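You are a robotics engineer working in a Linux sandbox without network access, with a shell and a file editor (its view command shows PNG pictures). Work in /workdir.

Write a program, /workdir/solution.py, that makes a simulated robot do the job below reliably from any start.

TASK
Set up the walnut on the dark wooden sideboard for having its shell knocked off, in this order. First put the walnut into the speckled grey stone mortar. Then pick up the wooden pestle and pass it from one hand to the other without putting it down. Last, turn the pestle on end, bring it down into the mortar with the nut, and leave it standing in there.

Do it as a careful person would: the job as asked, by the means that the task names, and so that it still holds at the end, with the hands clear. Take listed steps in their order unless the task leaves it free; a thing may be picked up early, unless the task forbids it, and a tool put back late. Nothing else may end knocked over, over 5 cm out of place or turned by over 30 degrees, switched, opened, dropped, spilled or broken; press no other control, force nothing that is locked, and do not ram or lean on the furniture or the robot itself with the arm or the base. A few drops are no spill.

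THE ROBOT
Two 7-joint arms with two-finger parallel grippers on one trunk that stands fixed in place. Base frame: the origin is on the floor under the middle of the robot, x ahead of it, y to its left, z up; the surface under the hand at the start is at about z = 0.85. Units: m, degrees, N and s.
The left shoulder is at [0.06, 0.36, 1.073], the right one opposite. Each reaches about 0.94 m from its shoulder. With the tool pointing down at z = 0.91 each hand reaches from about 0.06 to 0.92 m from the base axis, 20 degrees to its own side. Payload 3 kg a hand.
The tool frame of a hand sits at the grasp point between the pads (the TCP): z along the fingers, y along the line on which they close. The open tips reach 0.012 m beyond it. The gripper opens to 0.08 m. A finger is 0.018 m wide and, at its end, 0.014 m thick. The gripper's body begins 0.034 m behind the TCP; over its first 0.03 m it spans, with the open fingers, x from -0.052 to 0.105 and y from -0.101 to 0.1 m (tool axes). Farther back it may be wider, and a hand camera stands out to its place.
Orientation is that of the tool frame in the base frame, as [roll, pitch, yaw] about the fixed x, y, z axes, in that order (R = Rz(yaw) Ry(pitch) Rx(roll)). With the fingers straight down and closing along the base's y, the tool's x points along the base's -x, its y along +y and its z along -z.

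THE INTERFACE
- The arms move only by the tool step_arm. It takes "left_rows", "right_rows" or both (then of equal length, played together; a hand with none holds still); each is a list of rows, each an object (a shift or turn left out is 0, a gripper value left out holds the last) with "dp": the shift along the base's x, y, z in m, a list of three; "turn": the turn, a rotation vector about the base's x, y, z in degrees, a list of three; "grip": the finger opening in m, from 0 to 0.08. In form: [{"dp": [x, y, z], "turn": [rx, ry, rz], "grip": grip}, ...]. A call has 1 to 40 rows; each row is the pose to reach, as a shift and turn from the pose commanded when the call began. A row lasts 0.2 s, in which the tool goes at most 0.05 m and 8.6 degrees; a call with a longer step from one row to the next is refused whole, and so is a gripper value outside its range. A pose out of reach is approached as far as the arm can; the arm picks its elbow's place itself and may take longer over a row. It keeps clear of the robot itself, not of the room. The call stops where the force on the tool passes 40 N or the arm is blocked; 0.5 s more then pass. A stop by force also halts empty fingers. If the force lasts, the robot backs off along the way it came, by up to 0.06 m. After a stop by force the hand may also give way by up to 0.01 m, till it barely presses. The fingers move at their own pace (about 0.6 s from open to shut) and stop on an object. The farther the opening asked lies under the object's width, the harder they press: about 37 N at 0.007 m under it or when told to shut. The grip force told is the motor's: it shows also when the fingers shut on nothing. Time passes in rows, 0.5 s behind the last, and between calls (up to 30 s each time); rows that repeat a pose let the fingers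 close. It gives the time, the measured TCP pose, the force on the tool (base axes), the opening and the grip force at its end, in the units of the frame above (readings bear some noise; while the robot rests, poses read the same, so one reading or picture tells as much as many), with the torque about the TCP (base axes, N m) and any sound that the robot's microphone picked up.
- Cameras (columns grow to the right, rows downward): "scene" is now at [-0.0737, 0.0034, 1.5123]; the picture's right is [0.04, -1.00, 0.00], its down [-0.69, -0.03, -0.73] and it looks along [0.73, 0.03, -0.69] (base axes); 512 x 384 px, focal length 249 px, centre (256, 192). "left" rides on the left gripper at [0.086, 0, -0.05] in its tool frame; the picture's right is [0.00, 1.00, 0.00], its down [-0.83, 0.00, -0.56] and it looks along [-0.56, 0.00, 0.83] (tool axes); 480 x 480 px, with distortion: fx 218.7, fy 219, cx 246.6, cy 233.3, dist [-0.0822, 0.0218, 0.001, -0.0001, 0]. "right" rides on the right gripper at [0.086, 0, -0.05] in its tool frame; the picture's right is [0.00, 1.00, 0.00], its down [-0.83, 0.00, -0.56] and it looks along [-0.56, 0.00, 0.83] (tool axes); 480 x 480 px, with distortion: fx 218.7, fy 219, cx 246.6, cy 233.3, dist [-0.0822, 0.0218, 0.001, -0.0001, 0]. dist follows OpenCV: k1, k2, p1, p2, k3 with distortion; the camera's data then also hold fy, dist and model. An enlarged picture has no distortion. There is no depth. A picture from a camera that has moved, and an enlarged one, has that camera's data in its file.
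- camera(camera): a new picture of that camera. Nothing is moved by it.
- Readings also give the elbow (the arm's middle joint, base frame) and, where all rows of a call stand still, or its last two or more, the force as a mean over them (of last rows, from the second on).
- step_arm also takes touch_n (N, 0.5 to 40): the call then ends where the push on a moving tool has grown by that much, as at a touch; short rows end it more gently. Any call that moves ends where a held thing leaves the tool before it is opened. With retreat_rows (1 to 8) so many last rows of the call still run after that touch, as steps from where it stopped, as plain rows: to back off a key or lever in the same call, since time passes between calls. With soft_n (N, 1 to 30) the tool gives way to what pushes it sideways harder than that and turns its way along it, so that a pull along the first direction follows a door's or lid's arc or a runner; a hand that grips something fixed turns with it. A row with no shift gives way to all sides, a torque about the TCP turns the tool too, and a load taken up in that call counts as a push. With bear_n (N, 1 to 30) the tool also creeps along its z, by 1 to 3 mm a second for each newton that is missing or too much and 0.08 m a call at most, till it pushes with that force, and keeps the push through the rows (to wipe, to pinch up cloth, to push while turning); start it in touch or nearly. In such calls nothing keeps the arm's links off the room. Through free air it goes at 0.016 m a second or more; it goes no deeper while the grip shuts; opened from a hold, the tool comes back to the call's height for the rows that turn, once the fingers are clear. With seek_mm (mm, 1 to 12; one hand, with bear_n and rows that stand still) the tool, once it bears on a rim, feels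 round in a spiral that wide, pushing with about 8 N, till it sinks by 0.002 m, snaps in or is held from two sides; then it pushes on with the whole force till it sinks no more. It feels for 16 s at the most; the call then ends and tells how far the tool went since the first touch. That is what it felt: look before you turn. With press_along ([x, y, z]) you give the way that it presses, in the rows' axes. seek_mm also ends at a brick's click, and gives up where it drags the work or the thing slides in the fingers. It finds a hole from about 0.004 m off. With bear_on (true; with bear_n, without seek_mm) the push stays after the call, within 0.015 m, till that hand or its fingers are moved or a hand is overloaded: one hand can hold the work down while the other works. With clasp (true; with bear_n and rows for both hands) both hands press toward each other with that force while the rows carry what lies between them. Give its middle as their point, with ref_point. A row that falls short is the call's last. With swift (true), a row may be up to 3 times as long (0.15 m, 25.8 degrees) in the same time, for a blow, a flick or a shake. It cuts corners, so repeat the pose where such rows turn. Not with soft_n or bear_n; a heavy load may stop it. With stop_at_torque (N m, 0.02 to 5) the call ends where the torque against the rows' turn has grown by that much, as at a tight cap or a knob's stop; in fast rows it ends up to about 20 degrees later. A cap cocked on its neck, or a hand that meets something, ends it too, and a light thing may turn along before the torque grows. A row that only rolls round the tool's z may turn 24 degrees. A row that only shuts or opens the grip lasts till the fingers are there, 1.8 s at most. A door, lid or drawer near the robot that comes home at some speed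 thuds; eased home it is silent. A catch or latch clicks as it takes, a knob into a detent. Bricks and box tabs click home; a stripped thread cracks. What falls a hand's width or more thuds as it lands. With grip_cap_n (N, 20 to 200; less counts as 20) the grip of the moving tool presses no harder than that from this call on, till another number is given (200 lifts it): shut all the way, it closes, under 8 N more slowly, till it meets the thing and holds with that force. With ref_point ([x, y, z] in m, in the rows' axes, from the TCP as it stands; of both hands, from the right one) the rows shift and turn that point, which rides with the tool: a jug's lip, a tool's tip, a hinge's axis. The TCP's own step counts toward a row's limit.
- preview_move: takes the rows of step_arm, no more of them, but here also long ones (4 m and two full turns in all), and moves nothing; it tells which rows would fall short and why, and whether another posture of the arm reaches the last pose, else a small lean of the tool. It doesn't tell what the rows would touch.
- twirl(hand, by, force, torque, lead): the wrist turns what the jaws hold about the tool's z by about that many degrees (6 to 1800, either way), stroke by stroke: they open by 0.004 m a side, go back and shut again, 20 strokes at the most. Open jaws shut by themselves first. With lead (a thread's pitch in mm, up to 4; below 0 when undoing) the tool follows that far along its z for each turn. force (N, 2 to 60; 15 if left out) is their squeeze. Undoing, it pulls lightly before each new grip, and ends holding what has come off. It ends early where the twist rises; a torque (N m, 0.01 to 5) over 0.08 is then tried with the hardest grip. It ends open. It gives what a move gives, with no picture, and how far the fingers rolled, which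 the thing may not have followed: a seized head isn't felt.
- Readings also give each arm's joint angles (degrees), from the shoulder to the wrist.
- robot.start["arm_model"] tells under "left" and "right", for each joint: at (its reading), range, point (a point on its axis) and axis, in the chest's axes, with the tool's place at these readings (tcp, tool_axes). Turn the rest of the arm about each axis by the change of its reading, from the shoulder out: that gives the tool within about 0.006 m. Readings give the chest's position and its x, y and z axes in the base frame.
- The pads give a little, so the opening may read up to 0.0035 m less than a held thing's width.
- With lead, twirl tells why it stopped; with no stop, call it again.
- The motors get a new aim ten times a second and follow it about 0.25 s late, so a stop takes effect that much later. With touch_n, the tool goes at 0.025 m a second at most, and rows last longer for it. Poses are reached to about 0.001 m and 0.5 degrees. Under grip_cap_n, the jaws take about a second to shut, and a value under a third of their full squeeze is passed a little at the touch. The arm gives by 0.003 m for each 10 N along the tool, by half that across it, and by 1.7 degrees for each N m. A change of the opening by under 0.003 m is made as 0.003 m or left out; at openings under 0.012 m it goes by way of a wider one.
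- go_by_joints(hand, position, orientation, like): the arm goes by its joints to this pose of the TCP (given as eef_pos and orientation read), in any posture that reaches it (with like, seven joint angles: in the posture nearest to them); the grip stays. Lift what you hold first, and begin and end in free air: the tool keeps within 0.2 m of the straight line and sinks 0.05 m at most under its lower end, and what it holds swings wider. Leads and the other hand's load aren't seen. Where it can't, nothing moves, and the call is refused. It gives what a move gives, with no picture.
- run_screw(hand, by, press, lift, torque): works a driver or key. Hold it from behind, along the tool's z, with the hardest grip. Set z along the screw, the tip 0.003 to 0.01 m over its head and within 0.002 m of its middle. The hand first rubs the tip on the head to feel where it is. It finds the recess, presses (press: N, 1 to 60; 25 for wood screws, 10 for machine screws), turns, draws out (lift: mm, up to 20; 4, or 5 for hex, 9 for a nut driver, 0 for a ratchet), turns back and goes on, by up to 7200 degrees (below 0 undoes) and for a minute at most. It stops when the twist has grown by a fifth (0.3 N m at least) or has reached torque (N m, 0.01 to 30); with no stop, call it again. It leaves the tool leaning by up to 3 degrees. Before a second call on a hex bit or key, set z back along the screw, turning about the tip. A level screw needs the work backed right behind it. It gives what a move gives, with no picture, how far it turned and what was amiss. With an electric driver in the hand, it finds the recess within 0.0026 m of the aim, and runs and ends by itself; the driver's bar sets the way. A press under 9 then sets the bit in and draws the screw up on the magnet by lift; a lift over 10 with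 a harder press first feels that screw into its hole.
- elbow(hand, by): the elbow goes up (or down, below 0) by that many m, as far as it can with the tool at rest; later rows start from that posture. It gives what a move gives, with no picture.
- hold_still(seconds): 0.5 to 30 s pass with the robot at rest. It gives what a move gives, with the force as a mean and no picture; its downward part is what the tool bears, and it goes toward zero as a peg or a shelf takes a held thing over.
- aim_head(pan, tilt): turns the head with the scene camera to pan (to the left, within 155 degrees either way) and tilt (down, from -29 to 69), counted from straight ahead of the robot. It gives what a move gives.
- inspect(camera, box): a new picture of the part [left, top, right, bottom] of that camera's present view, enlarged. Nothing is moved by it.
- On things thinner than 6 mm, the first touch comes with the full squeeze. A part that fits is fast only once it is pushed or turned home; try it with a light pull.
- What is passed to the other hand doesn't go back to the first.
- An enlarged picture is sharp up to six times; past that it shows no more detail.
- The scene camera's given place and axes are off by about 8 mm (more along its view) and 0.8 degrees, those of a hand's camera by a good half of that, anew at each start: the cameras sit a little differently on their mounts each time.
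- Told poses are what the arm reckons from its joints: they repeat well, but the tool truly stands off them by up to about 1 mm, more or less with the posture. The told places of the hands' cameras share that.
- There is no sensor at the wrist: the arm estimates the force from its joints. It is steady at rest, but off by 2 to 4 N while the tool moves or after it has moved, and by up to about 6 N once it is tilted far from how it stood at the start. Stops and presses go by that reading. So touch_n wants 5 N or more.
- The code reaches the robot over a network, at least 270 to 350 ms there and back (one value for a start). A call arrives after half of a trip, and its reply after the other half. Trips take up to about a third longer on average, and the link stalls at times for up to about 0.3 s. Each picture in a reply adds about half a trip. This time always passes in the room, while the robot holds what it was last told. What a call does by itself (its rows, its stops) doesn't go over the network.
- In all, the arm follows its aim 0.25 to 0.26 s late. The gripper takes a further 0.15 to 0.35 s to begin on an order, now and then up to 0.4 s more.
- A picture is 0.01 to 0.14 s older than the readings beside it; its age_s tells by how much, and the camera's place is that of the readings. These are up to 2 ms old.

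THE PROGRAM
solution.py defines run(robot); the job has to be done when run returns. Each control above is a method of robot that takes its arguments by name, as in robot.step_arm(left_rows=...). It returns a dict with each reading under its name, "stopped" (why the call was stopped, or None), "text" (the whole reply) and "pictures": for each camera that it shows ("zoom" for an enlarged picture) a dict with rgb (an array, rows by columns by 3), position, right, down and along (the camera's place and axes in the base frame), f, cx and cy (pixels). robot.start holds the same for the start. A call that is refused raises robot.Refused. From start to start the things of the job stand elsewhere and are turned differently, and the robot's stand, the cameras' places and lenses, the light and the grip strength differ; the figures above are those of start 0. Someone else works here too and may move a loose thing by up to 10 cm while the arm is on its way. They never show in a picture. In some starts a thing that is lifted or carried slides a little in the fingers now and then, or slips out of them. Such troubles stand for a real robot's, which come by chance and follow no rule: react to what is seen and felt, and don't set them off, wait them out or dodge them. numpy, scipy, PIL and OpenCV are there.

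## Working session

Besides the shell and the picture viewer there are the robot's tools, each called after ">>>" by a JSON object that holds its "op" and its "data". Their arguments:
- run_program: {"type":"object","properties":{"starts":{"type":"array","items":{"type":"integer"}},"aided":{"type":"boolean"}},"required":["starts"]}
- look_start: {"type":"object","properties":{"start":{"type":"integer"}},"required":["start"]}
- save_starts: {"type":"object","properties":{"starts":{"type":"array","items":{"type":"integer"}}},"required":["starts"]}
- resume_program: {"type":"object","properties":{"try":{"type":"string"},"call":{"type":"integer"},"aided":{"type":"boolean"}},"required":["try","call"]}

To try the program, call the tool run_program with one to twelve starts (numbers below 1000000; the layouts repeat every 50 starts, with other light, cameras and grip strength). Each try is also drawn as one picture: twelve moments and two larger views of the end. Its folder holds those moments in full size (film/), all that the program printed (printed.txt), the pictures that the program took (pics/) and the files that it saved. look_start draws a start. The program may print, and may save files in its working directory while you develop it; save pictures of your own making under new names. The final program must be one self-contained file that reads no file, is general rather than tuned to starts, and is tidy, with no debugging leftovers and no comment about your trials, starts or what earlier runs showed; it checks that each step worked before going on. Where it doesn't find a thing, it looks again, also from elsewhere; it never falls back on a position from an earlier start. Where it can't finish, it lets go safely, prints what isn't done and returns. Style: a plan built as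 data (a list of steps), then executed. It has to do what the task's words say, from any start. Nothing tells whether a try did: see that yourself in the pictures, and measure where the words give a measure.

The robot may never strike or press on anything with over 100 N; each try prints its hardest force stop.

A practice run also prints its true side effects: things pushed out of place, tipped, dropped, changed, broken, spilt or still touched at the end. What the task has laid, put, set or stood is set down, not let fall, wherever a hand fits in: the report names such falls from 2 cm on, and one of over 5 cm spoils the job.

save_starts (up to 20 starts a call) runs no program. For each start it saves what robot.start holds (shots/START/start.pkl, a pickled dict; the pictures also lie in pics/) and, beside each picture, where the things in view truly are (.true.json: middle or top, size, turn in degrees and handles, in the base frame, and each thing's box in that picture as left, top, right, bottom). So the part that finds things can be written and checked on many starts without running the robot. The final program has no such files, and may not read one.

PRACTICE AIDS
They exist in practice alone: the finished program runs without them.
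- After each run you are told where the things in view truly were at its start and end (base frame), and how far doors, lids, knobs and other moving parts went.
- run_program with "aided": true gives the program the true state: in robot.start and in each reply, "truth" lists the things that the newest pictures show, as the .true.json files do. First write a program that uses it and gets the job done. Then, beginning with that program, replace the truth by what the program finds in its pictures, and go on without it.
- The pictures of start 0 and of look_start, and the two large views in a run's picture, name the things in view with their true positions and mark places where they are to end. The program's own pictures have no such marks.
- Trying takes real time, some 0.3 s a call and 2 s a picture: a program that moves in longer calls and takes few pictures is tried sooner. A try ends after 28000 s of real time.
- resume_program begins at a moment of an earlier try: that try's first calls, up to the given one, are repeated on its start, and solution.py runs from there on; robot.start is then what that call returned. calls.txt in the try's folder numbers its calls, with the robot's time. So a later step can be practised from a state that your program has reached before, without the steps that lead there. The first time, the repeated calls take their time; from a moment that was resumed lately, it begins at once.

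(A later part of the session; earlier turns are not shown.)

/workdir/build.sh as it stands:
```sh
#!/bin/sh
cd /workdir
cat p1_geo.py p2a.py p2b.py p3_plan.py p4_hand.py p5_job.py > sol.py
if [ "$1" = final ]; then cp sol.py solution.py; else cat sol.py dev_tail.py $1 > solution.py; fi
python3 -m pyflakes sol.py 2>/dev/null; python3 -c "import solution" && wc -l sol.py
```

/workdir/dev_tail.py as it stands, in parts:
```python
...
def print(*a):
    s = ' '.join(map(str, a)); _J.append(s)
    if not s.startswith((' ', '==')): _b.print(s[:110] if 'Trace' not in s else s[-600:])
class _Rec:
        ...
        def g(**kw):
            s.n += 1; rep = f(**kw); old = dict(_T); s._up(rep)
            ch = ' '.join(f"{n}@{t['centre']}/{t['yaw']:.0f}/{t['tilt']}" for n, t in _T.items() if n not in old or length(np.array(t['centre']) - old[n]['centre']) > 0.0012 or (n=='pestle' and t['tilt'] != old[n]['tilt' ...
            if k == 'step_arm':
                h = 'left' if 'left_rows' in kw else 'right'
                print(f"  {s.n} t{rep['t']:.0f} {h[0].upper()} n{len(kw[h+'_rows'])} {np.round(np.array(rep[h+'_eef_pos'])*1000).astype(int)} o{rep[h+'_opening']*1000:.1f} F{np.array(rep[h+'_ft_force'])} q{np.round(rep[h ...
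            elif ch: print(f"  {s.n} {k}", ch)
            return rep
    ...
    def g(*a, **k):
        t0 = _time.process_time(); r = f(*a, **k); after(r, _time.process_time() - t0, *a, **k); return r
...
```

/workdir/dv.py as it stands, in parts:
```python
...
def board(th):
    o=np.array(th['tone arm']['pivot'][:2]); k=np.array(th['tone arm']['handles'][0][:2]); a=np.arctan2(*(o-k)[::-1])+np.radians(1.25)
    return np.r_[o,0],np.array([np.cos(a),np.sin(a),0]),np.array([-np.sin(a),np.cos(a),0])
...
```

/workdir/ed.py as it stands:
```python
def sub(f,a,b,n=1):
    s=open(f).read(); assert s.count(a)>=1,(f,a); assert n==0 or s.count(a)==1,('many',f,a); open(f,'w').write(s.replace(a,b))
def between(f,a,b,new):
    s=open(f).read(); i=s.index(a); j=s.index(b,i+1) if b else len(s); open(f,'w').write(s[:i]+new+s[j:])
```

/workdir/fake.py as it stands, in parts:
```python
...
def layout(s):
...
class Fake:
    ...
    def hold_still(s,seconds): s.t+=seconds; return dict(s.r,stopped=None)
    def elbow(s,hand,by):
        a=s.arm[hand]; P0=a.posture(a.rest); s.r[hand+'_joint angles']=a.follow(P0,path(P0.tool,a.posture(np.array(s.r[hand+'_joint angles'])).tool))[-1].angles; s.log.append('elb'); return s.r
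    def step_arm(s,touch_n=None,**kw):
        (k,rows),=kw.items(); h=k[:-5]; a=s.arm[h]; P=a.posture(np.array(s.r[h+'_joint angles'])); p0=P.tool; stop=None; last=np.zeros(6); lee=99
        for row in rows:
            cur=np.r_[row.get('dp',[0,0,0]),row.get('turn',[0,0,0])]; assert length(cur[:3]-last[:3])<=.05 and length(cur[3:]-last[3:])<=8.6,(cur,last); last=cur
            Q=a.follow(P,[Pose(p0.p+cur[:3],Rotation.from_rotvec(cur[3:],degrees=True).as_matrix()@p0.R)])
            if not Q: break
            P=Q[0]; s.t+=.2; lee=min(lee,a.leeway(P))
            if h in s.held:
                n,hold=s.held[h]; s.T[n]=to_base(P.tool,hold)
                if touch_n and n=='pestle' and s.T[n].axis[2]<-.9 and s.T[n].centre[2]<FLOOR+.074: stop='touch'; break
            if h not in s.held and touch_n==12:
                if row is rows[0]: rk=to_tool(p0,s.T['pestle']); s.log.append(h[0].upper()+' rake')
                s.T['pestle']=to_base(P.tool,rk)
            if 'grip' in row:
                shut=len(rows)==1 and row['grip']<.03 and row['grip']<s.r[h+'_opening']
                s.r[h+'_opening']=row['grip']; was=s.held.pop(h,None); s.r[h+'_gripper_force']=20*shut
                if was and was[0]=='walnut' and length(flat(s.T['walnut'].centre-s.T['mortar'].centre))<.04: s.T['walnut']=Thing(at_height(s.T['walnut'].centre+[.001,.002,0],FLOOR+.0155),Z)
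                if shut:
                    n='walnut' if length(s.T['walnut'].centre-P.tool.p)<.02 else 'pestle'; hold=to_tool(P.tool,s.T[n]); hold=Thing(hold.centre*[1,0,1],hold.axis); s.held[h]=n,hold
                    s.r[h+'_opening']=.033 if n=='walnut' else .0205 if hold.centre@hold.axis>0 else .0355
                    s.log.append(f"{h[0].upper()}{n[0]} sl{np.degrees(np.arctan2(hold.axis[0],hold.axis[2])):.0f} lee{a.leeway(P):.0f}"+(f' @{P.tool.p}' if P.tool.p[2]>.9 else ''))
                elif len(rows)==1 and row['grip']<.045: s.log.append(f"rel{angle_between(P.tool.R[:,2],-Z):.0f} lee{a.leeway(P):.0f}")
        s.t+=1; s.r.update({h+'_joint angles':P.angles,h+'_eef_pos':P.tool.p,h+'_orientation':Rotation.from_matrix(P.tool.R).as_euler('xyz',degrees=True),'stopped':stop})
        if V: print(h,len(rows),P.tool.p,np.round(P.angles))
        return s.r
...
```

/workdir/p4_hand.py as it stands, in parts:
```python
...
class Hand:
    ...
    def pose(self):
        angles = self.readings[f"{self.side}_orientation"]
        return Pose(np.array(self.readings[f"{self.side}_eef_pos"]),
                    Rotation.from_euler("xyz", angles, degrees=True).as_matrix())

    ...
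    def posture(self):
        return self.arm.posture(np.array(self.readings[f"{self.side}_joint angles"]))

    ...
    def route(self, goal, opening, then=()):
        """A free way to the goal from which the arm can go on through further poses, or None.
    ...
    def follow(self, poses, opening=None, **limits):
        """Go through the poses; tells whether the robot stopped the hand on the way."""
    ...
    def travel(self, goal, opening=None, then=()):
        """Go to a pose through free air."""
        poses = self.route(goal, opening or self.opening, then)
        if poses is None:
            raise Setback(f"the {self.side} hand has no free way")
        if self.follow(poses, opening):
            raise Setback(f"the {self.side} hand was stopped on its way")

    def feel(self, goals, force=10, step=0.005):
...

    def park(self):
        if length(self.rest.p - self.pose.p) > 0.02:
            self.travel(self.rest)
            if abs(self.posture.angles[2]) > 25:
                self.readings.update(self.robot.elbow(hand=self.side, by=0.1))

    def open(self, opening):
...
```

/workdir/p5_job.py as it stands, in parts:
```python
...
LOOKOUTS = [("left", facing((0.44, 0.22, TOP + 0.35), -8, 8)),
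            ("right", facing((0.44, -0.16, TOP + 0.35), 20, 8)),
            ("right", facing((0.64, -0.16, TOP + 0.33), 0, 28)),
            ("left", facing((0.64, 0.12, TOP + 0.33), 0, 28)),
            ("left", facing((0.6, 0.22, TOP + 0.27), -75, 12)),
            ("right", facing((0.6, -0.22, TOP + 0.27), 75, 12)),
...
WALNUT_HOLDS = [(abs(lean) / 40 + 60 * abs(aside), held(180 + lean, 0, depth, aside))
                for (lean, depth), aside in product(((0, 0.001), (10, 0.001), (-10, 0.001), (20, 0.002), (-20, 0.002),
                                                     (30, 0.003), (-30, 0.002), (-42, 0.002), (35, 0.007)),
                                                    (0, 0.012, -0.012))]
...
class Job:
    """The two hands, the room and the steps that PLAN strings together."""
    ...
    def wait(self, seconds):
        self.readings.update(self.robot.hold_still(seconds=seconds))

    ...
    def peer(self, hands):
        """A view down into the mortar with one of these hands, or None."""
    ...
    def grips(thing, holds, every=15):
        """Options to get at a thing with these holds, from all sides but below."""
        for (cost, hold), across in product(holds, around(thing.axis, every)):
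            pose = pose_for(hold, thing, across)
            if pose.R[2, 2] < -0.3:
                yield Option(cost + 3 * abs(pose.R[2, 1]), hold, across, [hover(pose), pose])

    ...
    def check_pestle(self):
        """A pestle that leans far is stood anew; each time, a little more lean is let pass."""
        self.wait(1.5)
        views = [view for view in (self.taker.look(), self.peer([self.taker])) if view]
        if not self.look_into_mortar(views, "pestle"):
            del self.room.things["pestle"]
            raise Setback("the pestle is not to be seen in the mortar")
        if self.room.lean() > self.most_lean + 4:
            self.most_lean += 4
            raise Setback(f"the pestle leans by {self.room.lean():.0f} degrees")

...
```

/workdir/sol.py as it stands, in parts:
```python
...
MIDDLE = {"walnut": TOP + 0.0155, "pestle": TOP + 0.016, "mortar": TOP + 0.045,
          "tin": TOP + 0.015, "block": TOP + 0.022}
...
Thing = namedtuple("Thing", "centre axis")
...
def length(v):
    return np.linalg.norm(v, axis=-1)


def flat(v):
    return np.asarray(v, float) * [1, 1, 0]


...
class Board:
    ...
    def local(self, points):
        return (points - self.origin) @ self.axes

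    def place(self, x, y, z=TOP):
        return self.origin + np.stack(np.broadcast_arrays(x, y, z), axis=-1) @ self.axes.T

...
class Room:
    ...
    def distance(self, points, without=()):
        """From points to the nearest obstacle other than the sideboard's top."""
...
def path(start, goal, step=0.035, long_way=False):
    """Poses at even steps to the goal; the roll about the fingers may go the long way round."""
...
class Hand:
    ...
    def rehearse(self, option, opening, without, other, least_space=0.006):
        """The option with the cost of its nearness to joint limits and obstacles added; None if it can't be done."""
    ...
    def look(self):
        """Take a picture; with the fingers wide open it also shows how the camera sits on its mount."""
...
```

```bash
cd /workdir && python3 - <<'E'
from ed import *
sub('p4_hand.py','''        poses = self.route(goal, opening or self.opening, then)
        if poses is None:
            raise''','''        poses = self.route(goal, opening or self.opening, then)
        if poses is None:
            self.raise_elbow()
            poses = self.route(goal, opening or self.opening, then)
        if poses is None:
            raise''')
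sub('p4_hand.py','''    def park(self):
        if length(self.rest.p - self.pose.p) > 0.02:
            self.travel(self.rest)
            if abs(self.posture.angles[2]) > 25:
                self.readings.update(self.robot.elbow(hand=self.side, by=0.1))
''','''    def raise_elbow(self):
        if abs(self.posture.angles[2]) > 25:
            self.readings.update(self.robot.elbow(hand=self.side, by=0.1))

    def park(self):
        if length(self.rest.p - self.pose.p) > 0.02:
            self.travel(self.rest)
            if not self.other.load:
                self.raise_elbow()
''')
between('fake.py',"    def elbow(s,hand,by):","    def step_arm","""    def elbow(s,hand,by):
        a=s.arm[hand]; P=a.posture(np.array(s.r[hand+'_joint angles'])); T=P.tool; z0=P.points[3,2]
        for i in range(200):
            J=np.vstack([np.cross(P.axes,P.tool.p-P.points).T,P.axes.T]); n=np.linalg.svd(J)[2][-1]
            Q=[q[0] for q in (a.follow(a.posture(P.angles+k*n),[T]) for k in(1.5,-1.5)) if q]; Q=max(Q+[P],key=lambda q:q.points[3,2])
            if Q is P or Q.points[3,2]>z0+by: break
            P=Q
        s.r[hand+'_joint angles']=P.angles; s.log.append('elb'); s.t+=2; return s.r
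""")
E
grep -n -B1 -A1 elbow runs/010_start6/calls.txt | cut -c1-200; grep -n "q\[" runs/016_start9/log.txt | tail -5 | cut -c1-200; ls runs/010_start6
```

```text
78-78 188.2 s step_arm
79:79 189.5 s elbow
calls.txt
film
film.png
log.txt
looks.pkl
pics
printed.txt
solution.pygrep: runs/016_start9/log.txt: No such file or directory
```

```bash
cd /workdir && python3 - <<'E'
from ed import *
sub('p5_job.py','''        self.wait(1.5)
        views = [view for view in (self.taker.look(), self.peer([self.taker])) if view]
''','''        self.wait(1.5)
        views = [self.taker.look()]
        self.taker.park()
        views += filter(None, [self.peer(self.hands.values())])
''')
E
./build.sh; cat t_held.py; python3 t_held.py '01*' | cut -c1-200
```

```text
1458 sol.py
from lk import *
import sys,time
for d in sorted(glob.glob(f'/workdir/runs/{sys.argv[1]}/looks.pkl')):
    L=looks(d.split('/')[-2]); last=None
    for i,l in enumerate(L):
        if l['load']!='pestle' or 'pestle' not in l['truth']: continue
        if last is not None and length(l['pose'][0]-last)<.004 and not (i+1<len(L) and L[i+1]['n']==l['n']+1): continue
        last=l['pose'][0]; pose=Pose(*l['pose']); h=Thing(*l['hold']); V=[view(l)]
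        if i+1<len(L) and L[i+1]['n']==l['n']+1: V.append(view(L[i+1]))
        head=h.centre@h.axis<0
        if head and len(V)==1: continue
        sl=np.degrees(np.arctan2(h.axis[0],h.axis[2])); h=held(min((90,102,78,113,66,-112,-122,-35,-48,-62,-74),key=lambda a:abs(a-sl)),HEAD if head else WAIST,.001 if head else .002)
        t0=time.time(); r=find_held_pestle(V,pose,h); T=l['truth']['pestle']
        print(l['tag'],len(V),r and ((r.centre-T['centre'])*1000,round(np.degrees(np.arcsin(-r.axis[2])).item(),1),T['tilt']),f'{time.time()-t0:.1f}s',end=' ')
        if not head:
            V[0].covered=cv2.dilate(silhouette(V[0],'pestle',r or to_base(pose,h)),np.ones((7,7),np.uint8)); n=find_nut_in_mortar(V,true(l,'mortar')); print('nut',n and (n.centre-true(l,'walnut').centre)*1000,end='')
        print()
010s2:044_r 2 (array([ 1.8, -3.5,  0.3]), 0.6, 2) 0.1s 
010s2:048_r 2 (array([ 0.6, -1.9,  0.5]), 2.3, 2) 0.1s 
010s2:060_l 1 (array([0.9, 0.9, 2.5]), 89.6, 89) 0.1s nut [-2.2  0.1 -0.5]
010s2:072_l 1 (array([1.4, 1.1, 3.5]), 89.6, 89) 0.1s nut [-2.1 -0.3 -0.5]
010s4:050_r 2 (array([-0.6, -2.7,  1.1]), 11.2, 11) 0.1s 
010s4:053_r 2 (array([-0.6, -1.5,  0. ]), 11.2, 11) 0.1s 
010s4:064_l 1 (array([ 0. , -0.3,  0.5]), 89.4, 90) 0.1s nut [-0.5 -0.5  0.5]
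010s4:149_l 1 (array([-8.8, -3.4,  6.4]), 82.3, 90) 0.1s nut None
010s4:152_l 1 (array([-0.7, -0.7, 10.6]), 88.4, 90) 0.1s nut [-0.  -0.5  0.5]
010s5:043_r 2 (array([-0. , -1.7, -1.1]), 0.8, 2) 0.2s 
010s5:047_r 2 (array([-0. , -1.7, -0.3]), 0.7, 2) 0.1s 
010s5:058_l 1 (array([-0.5,  5.5,  5.9]), 85.8, 91) 0.1s nut None
010s6:065_r 2 (array([ 0.8, -2. ,  0.9]), -10.2, 9) 0.1s 
010s6:073_r 2 (array([ 0.5, -0.4, -0.5]), 1.8, 2) 0.1s 
010s6:076_r 2 (array([-0.4,  0.9, -0.8]), 2.5, 2) 0.1s 
010s6:087_l 1 (array([ 2.3, -0.1,  3. ]), 89.4, 89) 0.1s nut [2.4 0.4 0.5]
010s6:089_l 1 (array([1.6, 0.1, 1.7]), 89.3, 89) 0.1s nut None
010s6:093_l 1 (array([1.2, 0. , 1.7]), 88.4, 88) 0.1s nut None
```

>>> {"op": "run_program", "data": {"starts": [0,1,2,5,7,10], "aided": true}}

```text
start 0: the program ran to its end; ended at 237 s after 85 calls; force stops 0; side effects: none; picture: runs/017_start0/film.png
truly, at the start (base frame, m): walnut middle [0.741, -0.219, 0.865], turned 8.0 degrees; mortar middle [0.718, -0.035, 0.895], turned -5.0 degrees; boxwood pestle middle [0.463, 0.218, 0.866], turned 52.0 degrees; felt polishing block middle [0.458, -0.127, 0.872], turned -86.0 degrees; tone arm middle [0.557, 0.464, 0.969], turned to 0.0 degrees (shut 0.0, open 48.0); beeswax tin middle [0.461, -0.006, 0.865], turned -86.0 degrees; record player plug middle [0.849, 0.379, 0.97], turned -86.0 degrees; record player knob middle [0.372, 0.46, 0.896], turned to 0.0 degrees (shut 0.0, open 90.0)
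truly, at the end (base frame, m): mortar middle [0.718, -0.035, 0.895], turned -5.0 degrees; boxwood pestle middle [0.733, -0.04, 0.948], turned -164.0 degrees; tone arm middle [0.557, 0.464, 0.969], turned to 0.0 degrees (shut 0.0, open 48.0); record player knob middle [0.372, 0.46, 0.896], turned to 0.0 degrees (shut 0.0, open 90.0); record platter middle [0.539, 0.666, 0.945], turned to -0.0 degrees (shut 0.0, open 360.0); record player middle [0.542, 0.621, 0.904], turned -86.0 degrees
truly, parts that move: tone arm turns from 0 (shut) to 48 (open) degrees: 0 at the start, 0 to 0 on the way, 0 at the end; record player knob turns from 0 (shut) to 90 (open) degrees: 0 at the start, 0 to 0 on the way, 0 at the end; record platter turns from 0 (shut) to 360 (open) degrees: -0 at the start, -0 to -0 on the way, -0 at the end; right sideboard drawer slides from 0 (shut) to 316 (open) mm: 0 at the start, 0 to 0 on the way, 0 at the end; middle sideboard drawer slides from 0 (shut) to 316 (open) mm: 0 at the start, 0 to 0 on the way, 0 at the end; left sideboard drawer slides from 0 (shut) to 316 (open) mm: -0 at the start, -0 to -0 on the way, -0 at the end
Setback at 'grip the walnut': the walnut is no longer where it was.
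Setback at 'lift the pestle and pass it to the other hand': the pestle has left the left hand.
Setback at 'lift the pestle and pass it to the other hand': the pestle has left the left hand.
Done: the walnut is in the mortar, and the pestle has changed hands and stands in it.

start 1: the program ran to its end; ended at 142 s after 71 calls; force stops 0; side effects: none; picture: runs/017_start1/film.png
truly, at the start (base frame, m): walnut middle [0.763, -0.094, 0.865], turned -23.0 degrees; mortar middle [0.626, -0.128, 0.895], turned -90.0 degrees; boxwood pestle middle [0.402, 0.175, 0.866], turned -126.0 degrees; mortar top [0.626, -0.128, 0.874], turned -90.0 degrees; record player plug middle [0.823, 0.336, 0.97], turned -88.0 degrees; tone arm middle [0.533, 0.426, 0.969], turned to 0.0 degrees (shut 0.0, open 48.0); record player cord middle [0.781, 0.402, 0.87]; felt polishing block middle [0.376, -0.213, 0.872], turned -88.0 degrees
truly, at the end (base frame, m): walnut middle [0.712, -0.109, 0.865], turned -25.0 degrees; mortar middle [0.626, -0.128, 0.895], turned -90.0 degrees; boxwood pestle middle [0.402, 0.175, 0.866], turned -126.0 degrees; tone arm middle [0.533, 0.426, 0.969], turned to 0.0 degrees (shut 0.0, open 48.0); record platter middle [0.519, 0.629, 0.945], turned to -0.0 degrees (shut 0.0, open 360.0); record player middle [0.521, 0.584, 0.904], turned -88.0 degrees; record player knob middle [0.348, 0.426, 0.896], turned to 0.0 degrees (shut 0.0, open 90.0); felt polishing block middle [0.376, -0.213, 0.872], turned -88.0 degrees
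truly, parts that move: tone arm turns from 0 (shut) to 48 (open) degrees: 0 at the start, 0 to 0 on the way, 0 at the end; record player knob turns from 0 (shut) to 90 (open) degrees: 0 at the start, 0 to 0 on the way, 0 at the end; record platter turns from 0 (shut) to 360 (open) degrees: -0 at the start, -0 to -0 on the way, -0 at the end; right sideboard drawer slides from 0 (shut) to 316 (open) mm: 0 at the start, 0 to 0 on the way, 0 at the end
Setback at 'grip the walnut': the walnut is 5 cm from where it was.
Setback at 'grip the walnut': neither hand can get at the walnut.
Setback at 'grip the walnut': neither hand can get at the walnut.
Setback at 'grip the walnut': neither hand can get at the walnut.
Setback at 'grip the walnut': neither hand can get at the walnut.
Setback at 'grip the walnut': neither hand can get at the walnut.
Setback at 'grip the walnut': neither hand can get at the walnut.
Setback at 'grip the walnut': neither hand can get at the walnut.
Setback at 'grip the walnut': neither hand can get at the walnut.
Setback at 'grip the walnut': neither hand can get at the walnut.
Setback at 'grip the walnut': neither hand can get at the walnut.
Setback at 'grip the walnut': neither hand can get at the walnut.
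Setback at 'grip the walnut': neither hand can get at the walnut.
Setback at 'grip the walnut': neither hand can get at the walnut.
Setback at 'grip the walnut': neither hand can get at the walnut.
Setback at 'grip the walnut': neither hand can get at the walnut.
Setback at 'grip the walnut': neither hand can get at the walnut.
Setback at 'grip the walnut': neither hand can get at the walnut.
Setback at 'grip the walnut': neither hand can get at the walnut.
Setback at 'grip the walnut': neither hand can get at the walnut.
Setback at 'grip the walnut': neither hand can get at the walnut.
Not done: grip the walnut; put the walnut into the mortar; grip the pestle; lift the pestle and pass it to the

start 2: the program ran to its end; ended at 150 s after 53 calls; force stops 0; side effects: none; picture: runs/017_start2/film.png
truly, at the start (base frame, m): walnut middle [0.725, -0.198, 0.865], turned 113.0 degrees; mortar middle [0.802, 0.133, 0.895], turned 59.0 degrees; boxwood pestle middle [0.588, -0.046, 0.866], turned 35.0 degrees; tone arm middle [0.627, 0.344, 0.969], turned to 0.0 degrees (shut 0.0, open 48.0); record player knob middle [0.443, 0.367, 0.896], turned to 0.0 degrees (shut 0.0, open 90.0); felt polishing block middle [0.598, -0.287, 0.872], turned -94.0 degrees; record platter middle [0.637, 0.547, 0.945], turned to -0.0 degrees (shut 0.0, open 360.0); record player middle [0.634, 0.502, 0.904], turned -94.0 degrees; beeswax tin middle [0.617, -0.169, 0.865], turned -94.0 degrees
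truly, at the end (base frame, m): walnut middle [0.809, 0.149, 0.89], turned 172.0 degrees; mortar middle [0.802, 0.133, 0.895], turned 59.0 degrees; boxwood pestle middle [0.795, 0.117, 0.948], turned -98.0 degrees; mortar top [0.802, 0.133, 0.874], turned 59.0 degrees; record player knob middle [0.443, 0.367, 0.896], turned to 0.0 degrees (shut 0.0, open 90.0); record platter middle [0.637, 0.547, 0.945], turned to -0.0 degrees (shut 0.0, open 360.0); tone arm middle [0.627, 0.344, 0.969], turned to 0.0 degrees (shut 0.0, open 48.0); record player middle [0.634, 0.502, 0.904], turned -94.0 degrees; felt polishing block middle [0.598, -0.287, 0.872], turned -94.0 degrees
truly, parts that move: tone arm turns from 0 (shut) to 48 (open) degrees: 0 at the start, 0 to 0 on the way, 0 at the end; record player knob turns from 0 (shut) to 90 (open) degrees: 0 at the start, 0 to 0 on the way, 0 at the end; record platter turns from 0 (shut) to 360 (open) degrees: -0 at the start, -0 to -0 on the way, -0 at the end; right sideboard drawer slides from 0 (shut) to 316 (open) mm: 0 at the start, 0 to 0 on the way, 0 at the end; middle sideboard drawer slides from 0 (shut) to 316 (open) mm: 0 at the start, 0 to 0 on the way, 0 at the end
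Done: the walnut is in the mortar, and the pestle has changed hands and stands in it.

start 5: the program ran to its end; ended at 349 s after 127 calls; force stops 0; side effects: none; picture: runs/017_start5/film.png
truly, at the start (base frame, m): walnut middle [0.557, -0.189, 0.865], turned -127.0 degrees; mortar middle [0.787, 0.079, 0.895], turned 11.0 degrees; boxwood pestle middle [0.633, 0.033, 0.866], turned -99.0 degrees; tone arm middle [0.563, 0.469, 0.969], turned to 0.0 degrees (shut 0.0, open 48.0); record player plug middle [0.849, 0.366, 0.97], turned -90.0 degrees; felt polishing block middle [0.379, -0.163, 0.872], turned -90.0 degrees; record player knob middle [0.379, 0.477, 0.896], turned to 0.0 degrees (shut 0.0, open 90.0); record player cord middle [0.81, 0.434, 0.87]; middle sideboard drawer middle [0.548, 0.317, 0.722], slid to 0.0 (shut 0.0, open 0.316); beeswax tin middle [0.389, -0.043, 0.865], turned -90.0 degrees
truly, at the end (base frame, m): walnut middle [0.771, 0.08, 0.889], turned -81.0 degrees; mortar middle [0.787, 0.079, 0.895], turned 11.0 degrees; boxwood pestle middle [0.807, 0.077, 0.948], turned -118.0 degrees; mortar top [0.787, 0.079, 0.874], turned 11.0 degrees; tone arm middle [0.563, 0.469, 0.969], turned to 0.0 degrees (shut 0.0, open 48.0); record player knob middle [0.379, 0.477, 0.896], turned to 0.0 degrees (shut 0.0, open 90.0); record platter middle [0.559, 0.672, 0.945], turned to -0.0 degrees (shut 0.0, open 360.0); record player middle [0.559, 0.627, 0.904], turned -90.0 degrees
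truly, parts that move: tone arm turns from 0 (shut) to 48 (open) degrees: 0 at the start, 0 to 0 on the way, 0 at the end; record player knob turns from 0 (shut) to 90 (open) degrees: 0 at the start, 0 to 0 on the way, 0 at the end; middle sideboard drawer slides from 0 (shut) to 316 (open) mm: 0 at the start, 0 to 0 on the way, 0 at the end; right sideboard drawer slides from 0 (shut) to 316 (open) mm: 0 at the start, 0 to 0 on the way, 0 at the end; record platter turns from 0 (shut) to 360 (open) degrees: -0 at the start, -0 to -0 on the way, -0 at the end
Setback at 'grip the walnut': the walnut is 8 cm from where it was.
Setback at 'stand the pestle in the mortar': the mortar is no longer where it was.
Setback at 'stand the pestle in the mortar': the mortar is no longer where it was.
Setback at 'stand the pestle in the mortar': the mortar is no longer where it was.
Setback at 'stand the pestle in the mortar': the mortar is no longer where it was.
Setback at 'stand the pestle in the mortar': the mortar is no longer where it was.
Setback at 'stand the pestle in the mortar': the mortar is no longer where it was.
Setback at 'stand the pestle in the mortar': the mortar is no longer where it was.
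Setback at 'stand the pestle in the mortar': the mortar is no longer where it was.
Setback at 'stand the pestle in the mortar': the mortar is no longer where it was.
Setback at 'stand the pestle in the mortar': the mortar is no longer where it was.
Done: the walnut is in the mortar, and the pestle has changed hands and stands in it.

start 7: the program ran to its end; ended at 166 s after 65 calls; force stops 0; side effects: none; picture: runs/017_start7/film.png
truly, at the start (base frame, m): walnut middle [0.615, -0.091, 0.865], turned 156.0 degrees; mortar middle [0.738, 0.11, 0.895], turned 114.0 degrees; boxwood pestle middle [0.591, 0.095, 0.866], turned -108.0 degrees; tone arm middle [0.53, 0.409, 0.969], turned to 0.0 degrees (shut 0.0, open 48.0); felt polishing block middle [0.417, -0.218, 0.872], turned -93.0 degrees; coffee bowl middle [0.687, -0.181, 1.585], turned -93.0 degrees; beeswax tin middle [0.433, -0.099, 0.865], turned -93.0 degrees; record player knob middle [0.346, 0.426, 0.896], turned to 0.0 degrees (shut 0.0, open 90.0); coffee bowl middle [0.694, -0.011, 1.585], turned -93.0 degrees; coffee bowl middle [0.702, 0.159, 1.585], turned -93.0 degrees; coffee bowl middle [0.71, 0.329, 1.585], turned -93.0 degrees
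truly, at the end (base frame, m): walnut middle [0.739, 0.093, 0.889], turned 122.0 degrees; mortar middle [0.738, 0.11, 0.895], turned 114.0 degrees; boxwood pestle middle [0.728, 0.127, 0.948], turned -90.0 degrees; mortar top [0.738, 0.11, 0.874], turned 114.0 degrees; tone arm middle [0.53, 0.409, 0.969], turned to 0.0 degrees (shut 0.0, open 48.0); record platter middle [0.534, 0.612, 0.945], turned to -0.0 degrees (shut 0.0, open 360.0); record player middle [0.532, 0.567, 0.904], turned -93.0 degrees; record player knob middle [0.346, 0.426, 0.896], turned to 0.0 degrees (shut 0.0, open 90.0); felt polishing block middle [0.417, -0.218, 0.872], turned -93.0 degrees
truly, parts that move: tone arm turns from 0 (shut) to 48 (open) degrees: 0 at the start, 0 to 0 on the way, 0 at the end; record player knob turns from 0 (shut) to 90 (open) degrees: 0 at the start, 0 to 0 on the way, 0 at the end; right sideboard drawer slides from 0 (shut) to 316 (open) mm: 0 at the start, 0 to 0 on the way, 0 at the end; middle sideboard drawer slides from 0 (shut) to 316 (open) mm: 0 at the start, 0 to 0 on the way, 0 at the end; record platter turns from 0 (shut) to 360 (open) degrees: -0 at the start, -0 to -0 on the way, -0 at the end
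Setback at 'stand the pestle in the mortar': the mortar is no longer where it was.
Setback at 'stand the pestle in the mortar': the pestle has not met the mortar's floor.
Done: the walnut is in the mortar, and the pestle has changed hands and stands in it.

start 10: the program ran to its end; ended at 146 s after 58 calls; force stops 0; side effects: none; picture: runs/017_start10/film.png
truly, at the start (base frame, m): walnut middle [0.563, 0.002, 0.865], turned 159.0 degrees; mortar middle [0.781, 0.061, 0.895], turned -77.0 degrees; boxwood pestle middle [0.453, 0.095, 0.866], turned 71.0 degrees; tone arm middle [0.539, 0.514, 0.969], turned to 0.0 degrees (shut 0.0, open 48.0); felt polishing block middle [0.471, -0.173, 0.872], turned -84.0 degrees; beeswax tin middle [0.469, -0.052, 0.865], turned -84.0 degrees; record player knob middle [0.355, 0.503, 0.896], turned to 0.0 degrees (shut 0.0, open 90.0)
truly, at the end (base frame, m): walnut middle [0.768, 0.047, 0.889], turned 158.0 degrees; mortar middle [0.781, 0.061, 0.895], turned -77.0 degrees; boxwood pestle middle [0.789, 0.074, 0.948], turned 157.0 degrees; mortar top [0.781, 0.061, 0.874], turned -77.0 degrees; tone arm middle [0.539, 0.514, 0.969], turned to 0.0 degrees (shut 0.0, open 48.0); record player knob middle [0.355, 0.503, 0.896], turned to 0.0 degrees (shut 0.0, open 90.0); record platter middle [0.514, 0.715, 0.945], turned to -0.0 degrees (shut 0.0, open 360.0); record player middle [0.519, 0.67, 0.904], turned -84.0 degrees; felt polishing block middle [0.471, -0.173, 0.872], turned -84.0 degrees
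truly, parts that move: tone arm turns from 0 (shut) to 48 (open) degrees: 0 at the start, 0 to 0 on the way, 0 at the end; record player knob turns from 0 (shut) to 90 (open) degrees: 0 at the start, 0 to 0 on the way, 0 at the end; right sideboard drawer slides from 0 (shut) to 316 (open) mm: 0 at the start, 0 to 0 on the way, 0 at the end; middle sideboard drawer slides from 0 (shut) to 316 (open) mm: 0 at the start, 0 to 0 on the way, 0 at the end; record platter turns from 0 (shut) to 360 (open) degrees: -0 at the start, -0 to -0 on the way, -0 at the end
Setback at 'grip the walnut': the walnut is no longer where it was.
Done: the walnut is in the mortar, and the pestle has changed hands and stands in it.
```

```bash
cd /workdir && cut -c1-175 runs/017_start0/log.txt | sed -e 's/ \+/ /g' -e 's/q\[[^]]*\]//'
```

```text
== find the things (cpu 0s)
 1 t2 R n4 [ 439 -160 1200] o80.0 F[ 0.9 1.4 -0.9]  
 2 look right mount [ 5.5 -1.9 -3.4 0. ] q0.90
 3 t5 L n3 [ 441 221 1200] o80.0 F[-0.1 1.6 1.5]  
 4 look left mount [-5. -2.3 -2.2 -0.1] q1.00
 found mortar:[1.9 4.6 0. ](0.97) tin:[0.8 2. 0. ](0.88) walnut:[0.6 1.5 0.5](0.95) pestle:[ 0.6 4.2 -0. ] yaw 52.6/52.0 tilt 2.6/2(0.86) block:[-2.1 1.9 0. ](0.63) 0.
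 found mortar:[-0.6 6.5 0. ](0.91) tin:[1.5 2.3 0. ](0.77) pestle:[-0.4 1.7 -0. ] yaw 53.1/52.0 tilt 2.6/2(0.93) walnut:[-1.2 8.6 0.5](0.75) block:[-0.5 6.8 0. ](0.
== grip the walnut (cpu 4s)
 5 t19 L n9 [ 420 519 1150] o80.0 F[-0.4 -0.4 1.7]  
 6 t22 R n11 [ 742 -217 986] o70.1 F[0. 1.3 1. ]  
 7 look right
 found mortar:[-0.7 4.4 0. ](0.80) walnut:[0.6 1.2 0.5](0.89) 0.5s
 8 t27 R n15 [ 742 -218 911] o70.1 F[-1. -0.1 0.5]  walnut@[0.826, -0.203, 0.865]/9/0 
 9 look right
 found 0.6s
Setback at 'grip the walnut': the walnut is no longer where it was.
 11 t31 R n6 [ 742 -217 986] o70.1 F[-0.7 0.9 -0.9]  
== grip the walnut (cpu 12s)
 12 t35 R n14 [ 420 -520 1151] o70.1 F[-1. 0.7 -0.8]  
 13 t38 L n9 [ 439 221 1201] o80.0 F[-0.8 0.5 1.9]  
 14 look left mount [-5. -2.3 -2.2 -0.1] q1.00
 found mortar:[-0.7 6.7 0. ](0.95) tin:[1.4 2.5 0. ](0.78) pestle:[-0.4 1.8 -0. ] yaw 53.4/52.0 tilt 2.6/2(0.93) block:[3.3 6.1 0. ](0.67) 1.0s
 15 t43 L n9 [ 420 519 1150] o80.0 F[-0.2 1. 1.2]  
 16 t47 R n11 [ 440 -160 1200] o80.0 F[-0.7 0.2 0. ]  
 17 look right mount [ 5.5 -1.9 -3.4 0. ] q0.90
 found mortar:[0.3 4. 0. ](0.99) tin:[0.7 2. 0. ](0.89) pestle:[-0.6 2.7 -0. ] yaw 52.1/52.0 tilt 2.6/2(0.85) walnut:[3.3 2.2 0.5](0.80) block:[-2.1 2.2 0. ](0.62) 0.
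 18 t55 R n13 [ 811 -190 986] o70.1 F[-1.1 0.7 -0.5]  
 19 look right
 found walnut:[-0.4 0.7 0.5](0.92) 0.6s
 20 t60 R n15 [ 816 -192 911] o70.1 F[-0.1 0.9 -1.6]  
 21 look right
 found walnut:[-0.1 0.5 0.5](0.95) 0.6s
 22 t65 R n10 [ 824 -191 866] o70.1 F[-0.6 0.2 0.6]  
 23 t66 R n1 [ 824 -191 866] o34.6 F[-0.4 0.4 0.8]  walnut@[0.824, -0.191, 0.866]/11/0 
 24 t69 R n9 [ 810 -190 985] o34.6 F[-1. 0.3 0.2]  walnut@[0.81, -0.19, 0.986]/11/1 
== put the walnut into the mortar (cpu 18s)
 25 t71 R n6 [718 -31 983] o33.9 F[-0.6 -1.4 0. ]  walnut@[0.719, -0.032, 0.983]/9/10 
 26 camera walnut@[0.719, -0.031, 0.982]/9/10
 26 look right
 found mortar:[0.3 1.3 0. ](0.96) 0.5s
 27 t76 R n16 [718 -34 908] o33.9 F[-1.4 -0.6 -0.4]  walnut@[0.719, -0.034, 0.908]/8/10 
 28 t78 R n1 [718 -34 908] o41.0 F[-1.4 -0.3 -0.7]  walnut@[0.701, -0.03, 0.89]/20/53 
 30 t81 R n5 [718 -31 983] o41.0 F[ 0.5 0.1 -0.2]  
 31 t82 R n4 [ 699 -34 1090] o80.0 F[-0.5 -0.3 0.4]  
 32 look right mount [ 5.5 -2.5 -2.8 0. ] q1.00
 found mortar:[0.2 1. 0. ](1.00) block:[ 198.5 -140.7 0. ](0.52) 0.5s
 in mortar walnut:[ 3.7 0.8 -0.5]
== grip the pestle (cpu 20s)
 33 t90 R n17 [ 420 -520 1150] o80.0 F[-1.1 0.2 -0.3]  
 34 t95 L n22 [490 256 985] o56.0 F[-1.2 1.6 0.8]  
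 35 look left
 found pestle:[ 1.5 -0.5 -0. ] yaw 53.0/52.0 tilt 2.6/2(0.95) 0.7s
 36 t100 L n15 [493 256 913] o56.0 F[-0.6 1.2 3.5]  
 37 look left
 found pestle:[ 1.3 -0.1 -0. ] yaw 52.8/52.0 tilt 2.6/2(0.91) 0.7s
 38 t104 L n10 [495 257 867] o56.0 F[0.5 0.6 3.9]  
 39 t106 L n1 [495 257 868] o36.5 F[0.4 0.6 3.9]  
== lift the pestle and pass it to the other hand (cpu 22s)
 40 t110 L n14 [495 258 938] o28.8 F[ 0.3 0.6 -0.4]  STOP stopped in row 4 (left hand): the held thing left the tool; the commanded pose
Setback at 'lift the pestle and pass it to the other hand': the pestle has left the left hand.
== grip the pestle (cpu 24s)
 42 t116 L n21 [ 441 220 1200] o80.0 F[-0.2 1. -0.1]  
 43 look left mount [-5. -2.3 -2.2 -0.1] q1.00
 found mortar:[-1.2 6.6 0. ](0.89) tin:[1.3 2.3 0. ](0.78) pestle:[-1.1 1.7 -0. ] yaw 52.9/52.0 tilt 2.6/2(0.93) block:[-0.2 6.4 0. ](0.65) 0.8s
 44 t123 L n21 [489 256 985] o56.0 F[-1. -1. 2.3]  
 45 look left
 found pestle:[ 1. -0.4 -0. ] yaw 52.8/52.0 tilt 2.6/2(0.94) 0.7s
 46 t128 L n15 [493 254 912] o56.0 F[0.6 0.4 2.5]  
 47 look left
 found pestle:[ 0.7 0. -0. ] yaw 52.5/52.0 tilt 2.6/2(0.90) 0.7s
 48 t132 L n10 [494 256 867] o56.0 F[-0.5 -1.2 3.4]  
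 49 t135 L n1 [494 256 867] o36.5 F[-0.3 -0.9 3.8]  
== lift the pestle and pass it to the other hand (cpu 27s)
 50 t139 L n14 [503 251 987] o26.6 F[-1.2 1.5 0.8]  STOP stopped in row 7 (left hand): the held thing left the tool; the commanded pose
Setback at 'lift the pestle and pass it to the other hand': the pestle has left the left hand.
== grip the pestle (cpu 29s)
 52 t146 L n21 [ 440 220 1201] o80.0 F[ 0.7 0.8 -0.1]  
 53 look left mount [-5. -2.3 -2.2 -0.1] q1.00
 found mortar:[-1.1 6.9 0. ](0.89) tin:[1.4 2.7 0. ](0.78) pestle:[-0.6 1.6 -0. ] yaw 52.0/51.0 tilt 2.6/2(0.92) block:[2.8 6.6 0. ](0.66) 0.9s
 54 t153 L n21 [486 248 985] o56.0 F[0.2 0.5 2.7]  
 55 look left
 found pestle:[ 1.4 -0.3 -0. ] yaw 52.1/51.0 tilt 2.6/2(0.94) 0.6s
 56 t158 L n15 [489 249 912] o56.0 F[0.1 0.2 2.6]  
 57 look left
 found pestle:[ 1.1 -0.3 -0. ] yaw 51.6/51.0 tilt 2.6/2(0.91) 0.7s
 58 t161 L n9 [490 250 867] o56.0 F[0.6 0.1 1.4]  
 59 t163 L n1 [490 250 867] o36.5 F[0.5 0. 0.9]  pestle@[0.458, 0.211, 0.866]/51/3 
== lift the pestle and pass it to the other hand (cpu 32s)
 60 t169 L n14 [590 190 988] o36.5 F[-1.8 1. 0.5]  pestle@[0.59, 0.14, 0.99]/90/0 
 61 t175 R n19 [ 589 36 1032] o49.9 F[ 0.9 -0.8 0.5]  
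 62 look left
 63 look right
 held pestle:[-0.4 3. 1.8] yaw 90.0/90.0 tilt 1.3/0 (array([-47.2, -0.6, -2.7]), 91.2, -0.2) 0.1s
 64 t180 R n15 [590 97 990] o49.9 F[ 0.9 -1.2 0.1]  
 65 t183 R n1 [590 98 990] o20.8 F[ 0.9 -2.7 0.3]  
 66 t184 L n1 [590 190 988] o56.6 F[-0.6 0.5 1.6]  
 67 t186 L n5 [ 590 231 1040] o56.6 F[ 0. -0.2 0.1]  
== stand the pestle in the mortar (cpu 35s)
 68 t190 L n16 [ 419 520 1150] o56.6 F[-0.6 -1. -0.8]  
 69 t195 R n22 [ 677 -34 1088] o20.8 F[ 0.7 0.5 -0.4]  pestle@[0.679, -0.034, 1.045]/30/90 
 70 look right
 held pestle:[0.7 0.8 2. ] yaw 12.5/34.0 tilt 88.6/90 (array([-21.5, -0.7, 35.3]), -33.1, -0.1) 0.1s
 found mortar:[-0.4 1. 0. ](1.00) 0.6s
 in mortar walnut:[ 0.8 0.2 -0.5]
 71 t205 R n40 [732 -38 991] o20.8 F[0.2 1.3 1.3]  STOP stopped in row 39 (right hand): the force on the tool changed by as much as was a
 72 look right
 held pestle:[-0.6 0.7 2.7] yaw -166.3/-161.0 tilt 88.0/89 (array([-22.4, -0.1, 33.8]), -35.3, 0.2) 0.1s
 73 t207 R n3 [729 -40 992] o20.8 F[-0.1 1.3 -0.5]  pestle@[0.731, -0.04, 0.949]/-10/91 
 74 t209 R n1 [729 -40 992] o25.6 F[-0.2 1.7 0.6]  pestle@[0.733, -0.04, 0.948]/-19/90 
 76 t212 R n1 [729 -40 992] o49.6 F[-0.2 1.8 0.6]  
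 77 t214 R n6 [ 676 -40 1065] o49.6 F[-0.2 2.3 1.1]  
== see that the pestle stays standing (cpu 36s)
 79 look right
 80 t222 R n24 [ 484 -400 1129] o49.6 F[-1.9 0.4 1.1]  
 81 t225 R n8 [ 420 -520 1150] o49.6 F[-1. 0.8 -0.4]  
 83 t231 R n17 [ 697 -34 1090] o79.7 F[ 0. 0.4 -0.2]  
 84 look right mount [ 5.5 -2.5 -2.8 0. ] q1.00
 found mortar:[-0. 1.1 0. ](0.82) block:[431.4 82.6 0. ](0.78) 0.6s
 in mortar pestle:[0.6 0.7 1. ] yaw 93.7/-164.0 tilt 89.3/90 0.7
== take the hands clear (cpu 37s)
 85 t236 R n17 [ 420 -521 1150] o79.7 F[-1.4 1.3 -0.1]  
Done: the walnut is in the mortar, and the pestle has changed hands and stands in it.
```

```bash
cd /workdir && cat > t_map.py <<'E'
"""map of where the walnut can be gripped"""
import sys; a=sys.argv[1:]; sys.argv=['x','0','0']
from fake import *
for n in map(int,a):
    F=Fake(n); J=sol.Job(F); J.room.board=F.board; J.room.things=dict(F.T); w0=F.board.local(F.T['walnut'].centre)
    for h in J.hands.values(): h.travel(dict(LOOKOUTS[:2])[h.side],.08)
    print('layout',n,'wall x',F.board.origin[0].round(2))
    for x in -np.r_[.02,.03,np.arange(.04,.31,.02)]:
        row=''
        for y in -np.arange(.02,.67,.02):
            c=F.board.place(x,y,MIDDLE['walnut']); t=Thing(c,Z); J.room.things['walnut']=t
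            if J.room.distance(c[None],['walnut'])[0]<.02: row+='#'; continue
            G=list(J.grips(t,WALNUT_HOLDS,12)); ok=False
            for h in sorted(J.hands.values(),key=lambda h:-h.outward*c[1]):
                ok=ok or any(h.rehearse(g,.07,['walnut'],h.other.parked) for g in sorted(G,key=lambda g:g.cost))
            near=.05<np.hypot(x-w0[0],y-w0[1])<.1
            row+=('o' if near else '.') if ok else ('X' if near else 'x')
        print(f'{x:5.2f}',row,flush=True)
E
export OMP_NUM_THREADS=1; (timeout 500 python3 t_map.py 1 2 > /tmp/m0.txt &) ; timeout 500 python3 t_map.py 0 9 > /tmp/m1.txt; sleep 20; paste /tmp/m0.txt /tmp/m1.txt; python3 - <<'E'
import sys; sys.argv=['x','0','0']
sys.path.insert(0,'/workdir')
from fake import *
for n in range(30):
    b,T=layout(n); print(n,'wall',round(b.origin[0],2),'w',b.local(T['walnut'].centre)[:2],'m',b.local(T['mortar'].centre)[:2],'d',length(flat(T['walnut'].centre-T['mortar'].centre)).round(2),end=' | ' if n%2==0 else '\n')
E
```

```text
layout 1 wall x 0.82	layout 0 wall x 0.84
-0.02 ####xxxxxxxxxxxxxxxXXXXXXXXXxxx##	-0.02 ####xxxxxxxxxxxxxxxxxxxxxxxxxxxx#
-0.03 ####xx.............oXXxxxXXXxxxx#	-0.03 ####xx.........xxxxxxxxxxxxxxx.x#
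-0.04 ####...............oooxxxXXX....x	-0.04 ####............xxxxxxxxxxxxx...x
-0.06 xxxx..............ooo...xxoo.....	-0.06 xxxx..............xxxxxxxx...oooo
-0.08 xx................ooo...xxoo.....	-0.08 xx...............xxxxxxxxxx.ooooo
-0.10 xx.................oo.xxxxXo.....	-0.10 xx.................x####xx.ooo...
-0.12 #..................oooxxXXXX.....	-0.12 x..................######x.oo....
-0.14 x...................ooXXXXXx.....	-0.14 x..................##xxx##.oo....
-0.16 #....................oX####......	-0.16 #..................##xxx##.oo....
-0.18 x.....................######.....	-0.18 x..................###x##..ooo...
-0.20 x.....................#xxx##.....	-0.20 x...................#####..oooooo
-0.22 x....................##xxx##.....	-0.22 #...........................ooooo
-0.24 x.....................##x###.....	-0.24 x..............................o.
-0.26 x.....................#####......	-0.26 #................................
-0.28 x................................	-0.28 #................................
-0.30 x................................	-0.30 x................................
layout 2 wall x 0.9	layout 9 wall x 0.89
-0.02 ####xxxxxxxxxxxxxxxxxxxxxxxxxxx##	-0.02 ####xxx####xxxxxxxxxxxxxxxxxxxx##
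-0.03 ####x###xxxxxxx...............xx#	-0.03 ####xx######xxxxx.............xx#
-0.04 ####x####xxxxx..................x	-0.04 ####xx######xxxxx...............#
-0.06 xxxx######xxx........ooooo.......	-0.06 xxxxxx#xxx##xx...................
-0.08 xxx##xxx##x.........ooooooo......	-0.08 xxxxxx#xxx##.....................
-0.10 xxx##xxx##.........ooo...ooo.....	-0.10 xxxxxx######...............oooooo
-0.12 xxxx##x###.........oo.....oo.....	-0.12 xxxxxxx####...............ooooooo
-0.14 xxxxx####..........oo.....ooo....	-0.14 xx...xxx#xx...............ooo...o
-0.16 xxxx...............oo.....oo.....	-0.16 xx....####xx.............ooo.....
-0.18 xxxx...............ooo...ooo.....	-0.18 xx....#####x.............ooo.....
-0.20 xx.x...............oo####ooo.....	-0.20 x......####x.............ooo.....
-0.22 xx...........###....#####oo###...	-0.22 x......#####..............ooo...o
-0.24 x...........#####..############..	-0.24 #.......#####.............ooooooo
-0.26 x............#####.############..	-0.26 #........#####.............oooooo
-0.28 x.............#####.#####.#####..	-0.28 #.........####...................
-0.30 x.............#####.#####.x###...	-0.30 #.........###....................
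0 wall 0.84 w [-0.14 -0.64] m [-0.15 -0.46] d 0.19 | 1 wall 0.82 w [-0.07 -0.48] m [-0.21 -0.51] d 0.14
2 wall 0.9 w [-0.14 -0.48] m [-0.09 -0.14] d 0.34 | 3 wall 0.84 w [-0.13 -0.51] m [-0.14 -0.3 ] d 0.21
4 wall 0.83 w [-0.04 -0.6 ] m [-0.14 -0.34] d 0.27 | 5 wall 0.84 w [-0.29 -0.61] m [-0.06 -0.34] d 0.35
6 wall 0.9 w [-0.22 -0.59] m [-0.18 -0.32] d 0.28 | 7 wall 0.81 w [-0.17 -0.44] m [-0.06 -0.24] d 0.24
8 wall 0.81 w [-0.06 -0.53] m [-0.09 -0.37] d 0.16 | 9 wall 0.89 w [-0.18 -0.61] m [-0.07 -0.19] d 0.44
10 wall 0.83 w [-0.31 -0.46] m [-0.09 -0.42] d 0.23 | 11 wall 0.85 w [-0.07 -0.56] m [-0.11 -0.24] d 0.32
12 wall 0.83 w [-0.08 -0.6 ] m [-0.12 -0.38] d 0.23 | 13 wall 0.81 w [-0.21 -0.53] m [-0.12 -0.35] d 0.21
14 wall 0.85 w [-0.06 -0.61] m [-0.19 -0.18] d 0.45 | 15 wall 0.88 w [-0.06 -0.57] m [-0.17 -0.4 ] d 0.2
16 wall 0.85 w [-0.32 -0.38] m [-0.19 -0.38] d 0.14 | 17 wall 0.87 w [-0.08 -0.51] m [-0.06 -0.29] d 0.23
18 wall 0.79 w [-0.25 -0.34] m [-0.1  -0.28] d 0.16 | 19 wall 0.88 w [-0.13 -0.34] m [-0.06 -0.16] d 0.19
20 wall 0.86 w [-0.2  -0.31] m [-0.23 -0.18] d 0.13 | 21 wall 0.81 w [-0.29 -0.63] m [-0.08 -0.43] d 0.29
22 wall 0.82 w [-0.16 -0.46] m [-0.26 -0.28] d 0.2 | 23 wall 0.83 w [-0.29 -0.65] m [-0.07 -0.39] d 0.34
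24 wall 0.79 w [-0.22 -0.57] m [-0.18 -0.38] d 0.19 | 25 wall 0.87 w [-0.14 -0.32] m [-0.12 -0.16] d 0.17
26 wall 0.85 w [-0.12 -0.54] m [-0.08 -0.34] d 0.2 | 27 wall 0.84 w [-0.13 -0.62] m [-0.14 -0.17] d 0.45
28 wall 0.9 w [-0.19 -0.56] m [-0.07 -0.31] d 0.28 | 29 wall 0.87 w [-0.23 -0.61] m [-0.14 -0.45] d 0.19
```

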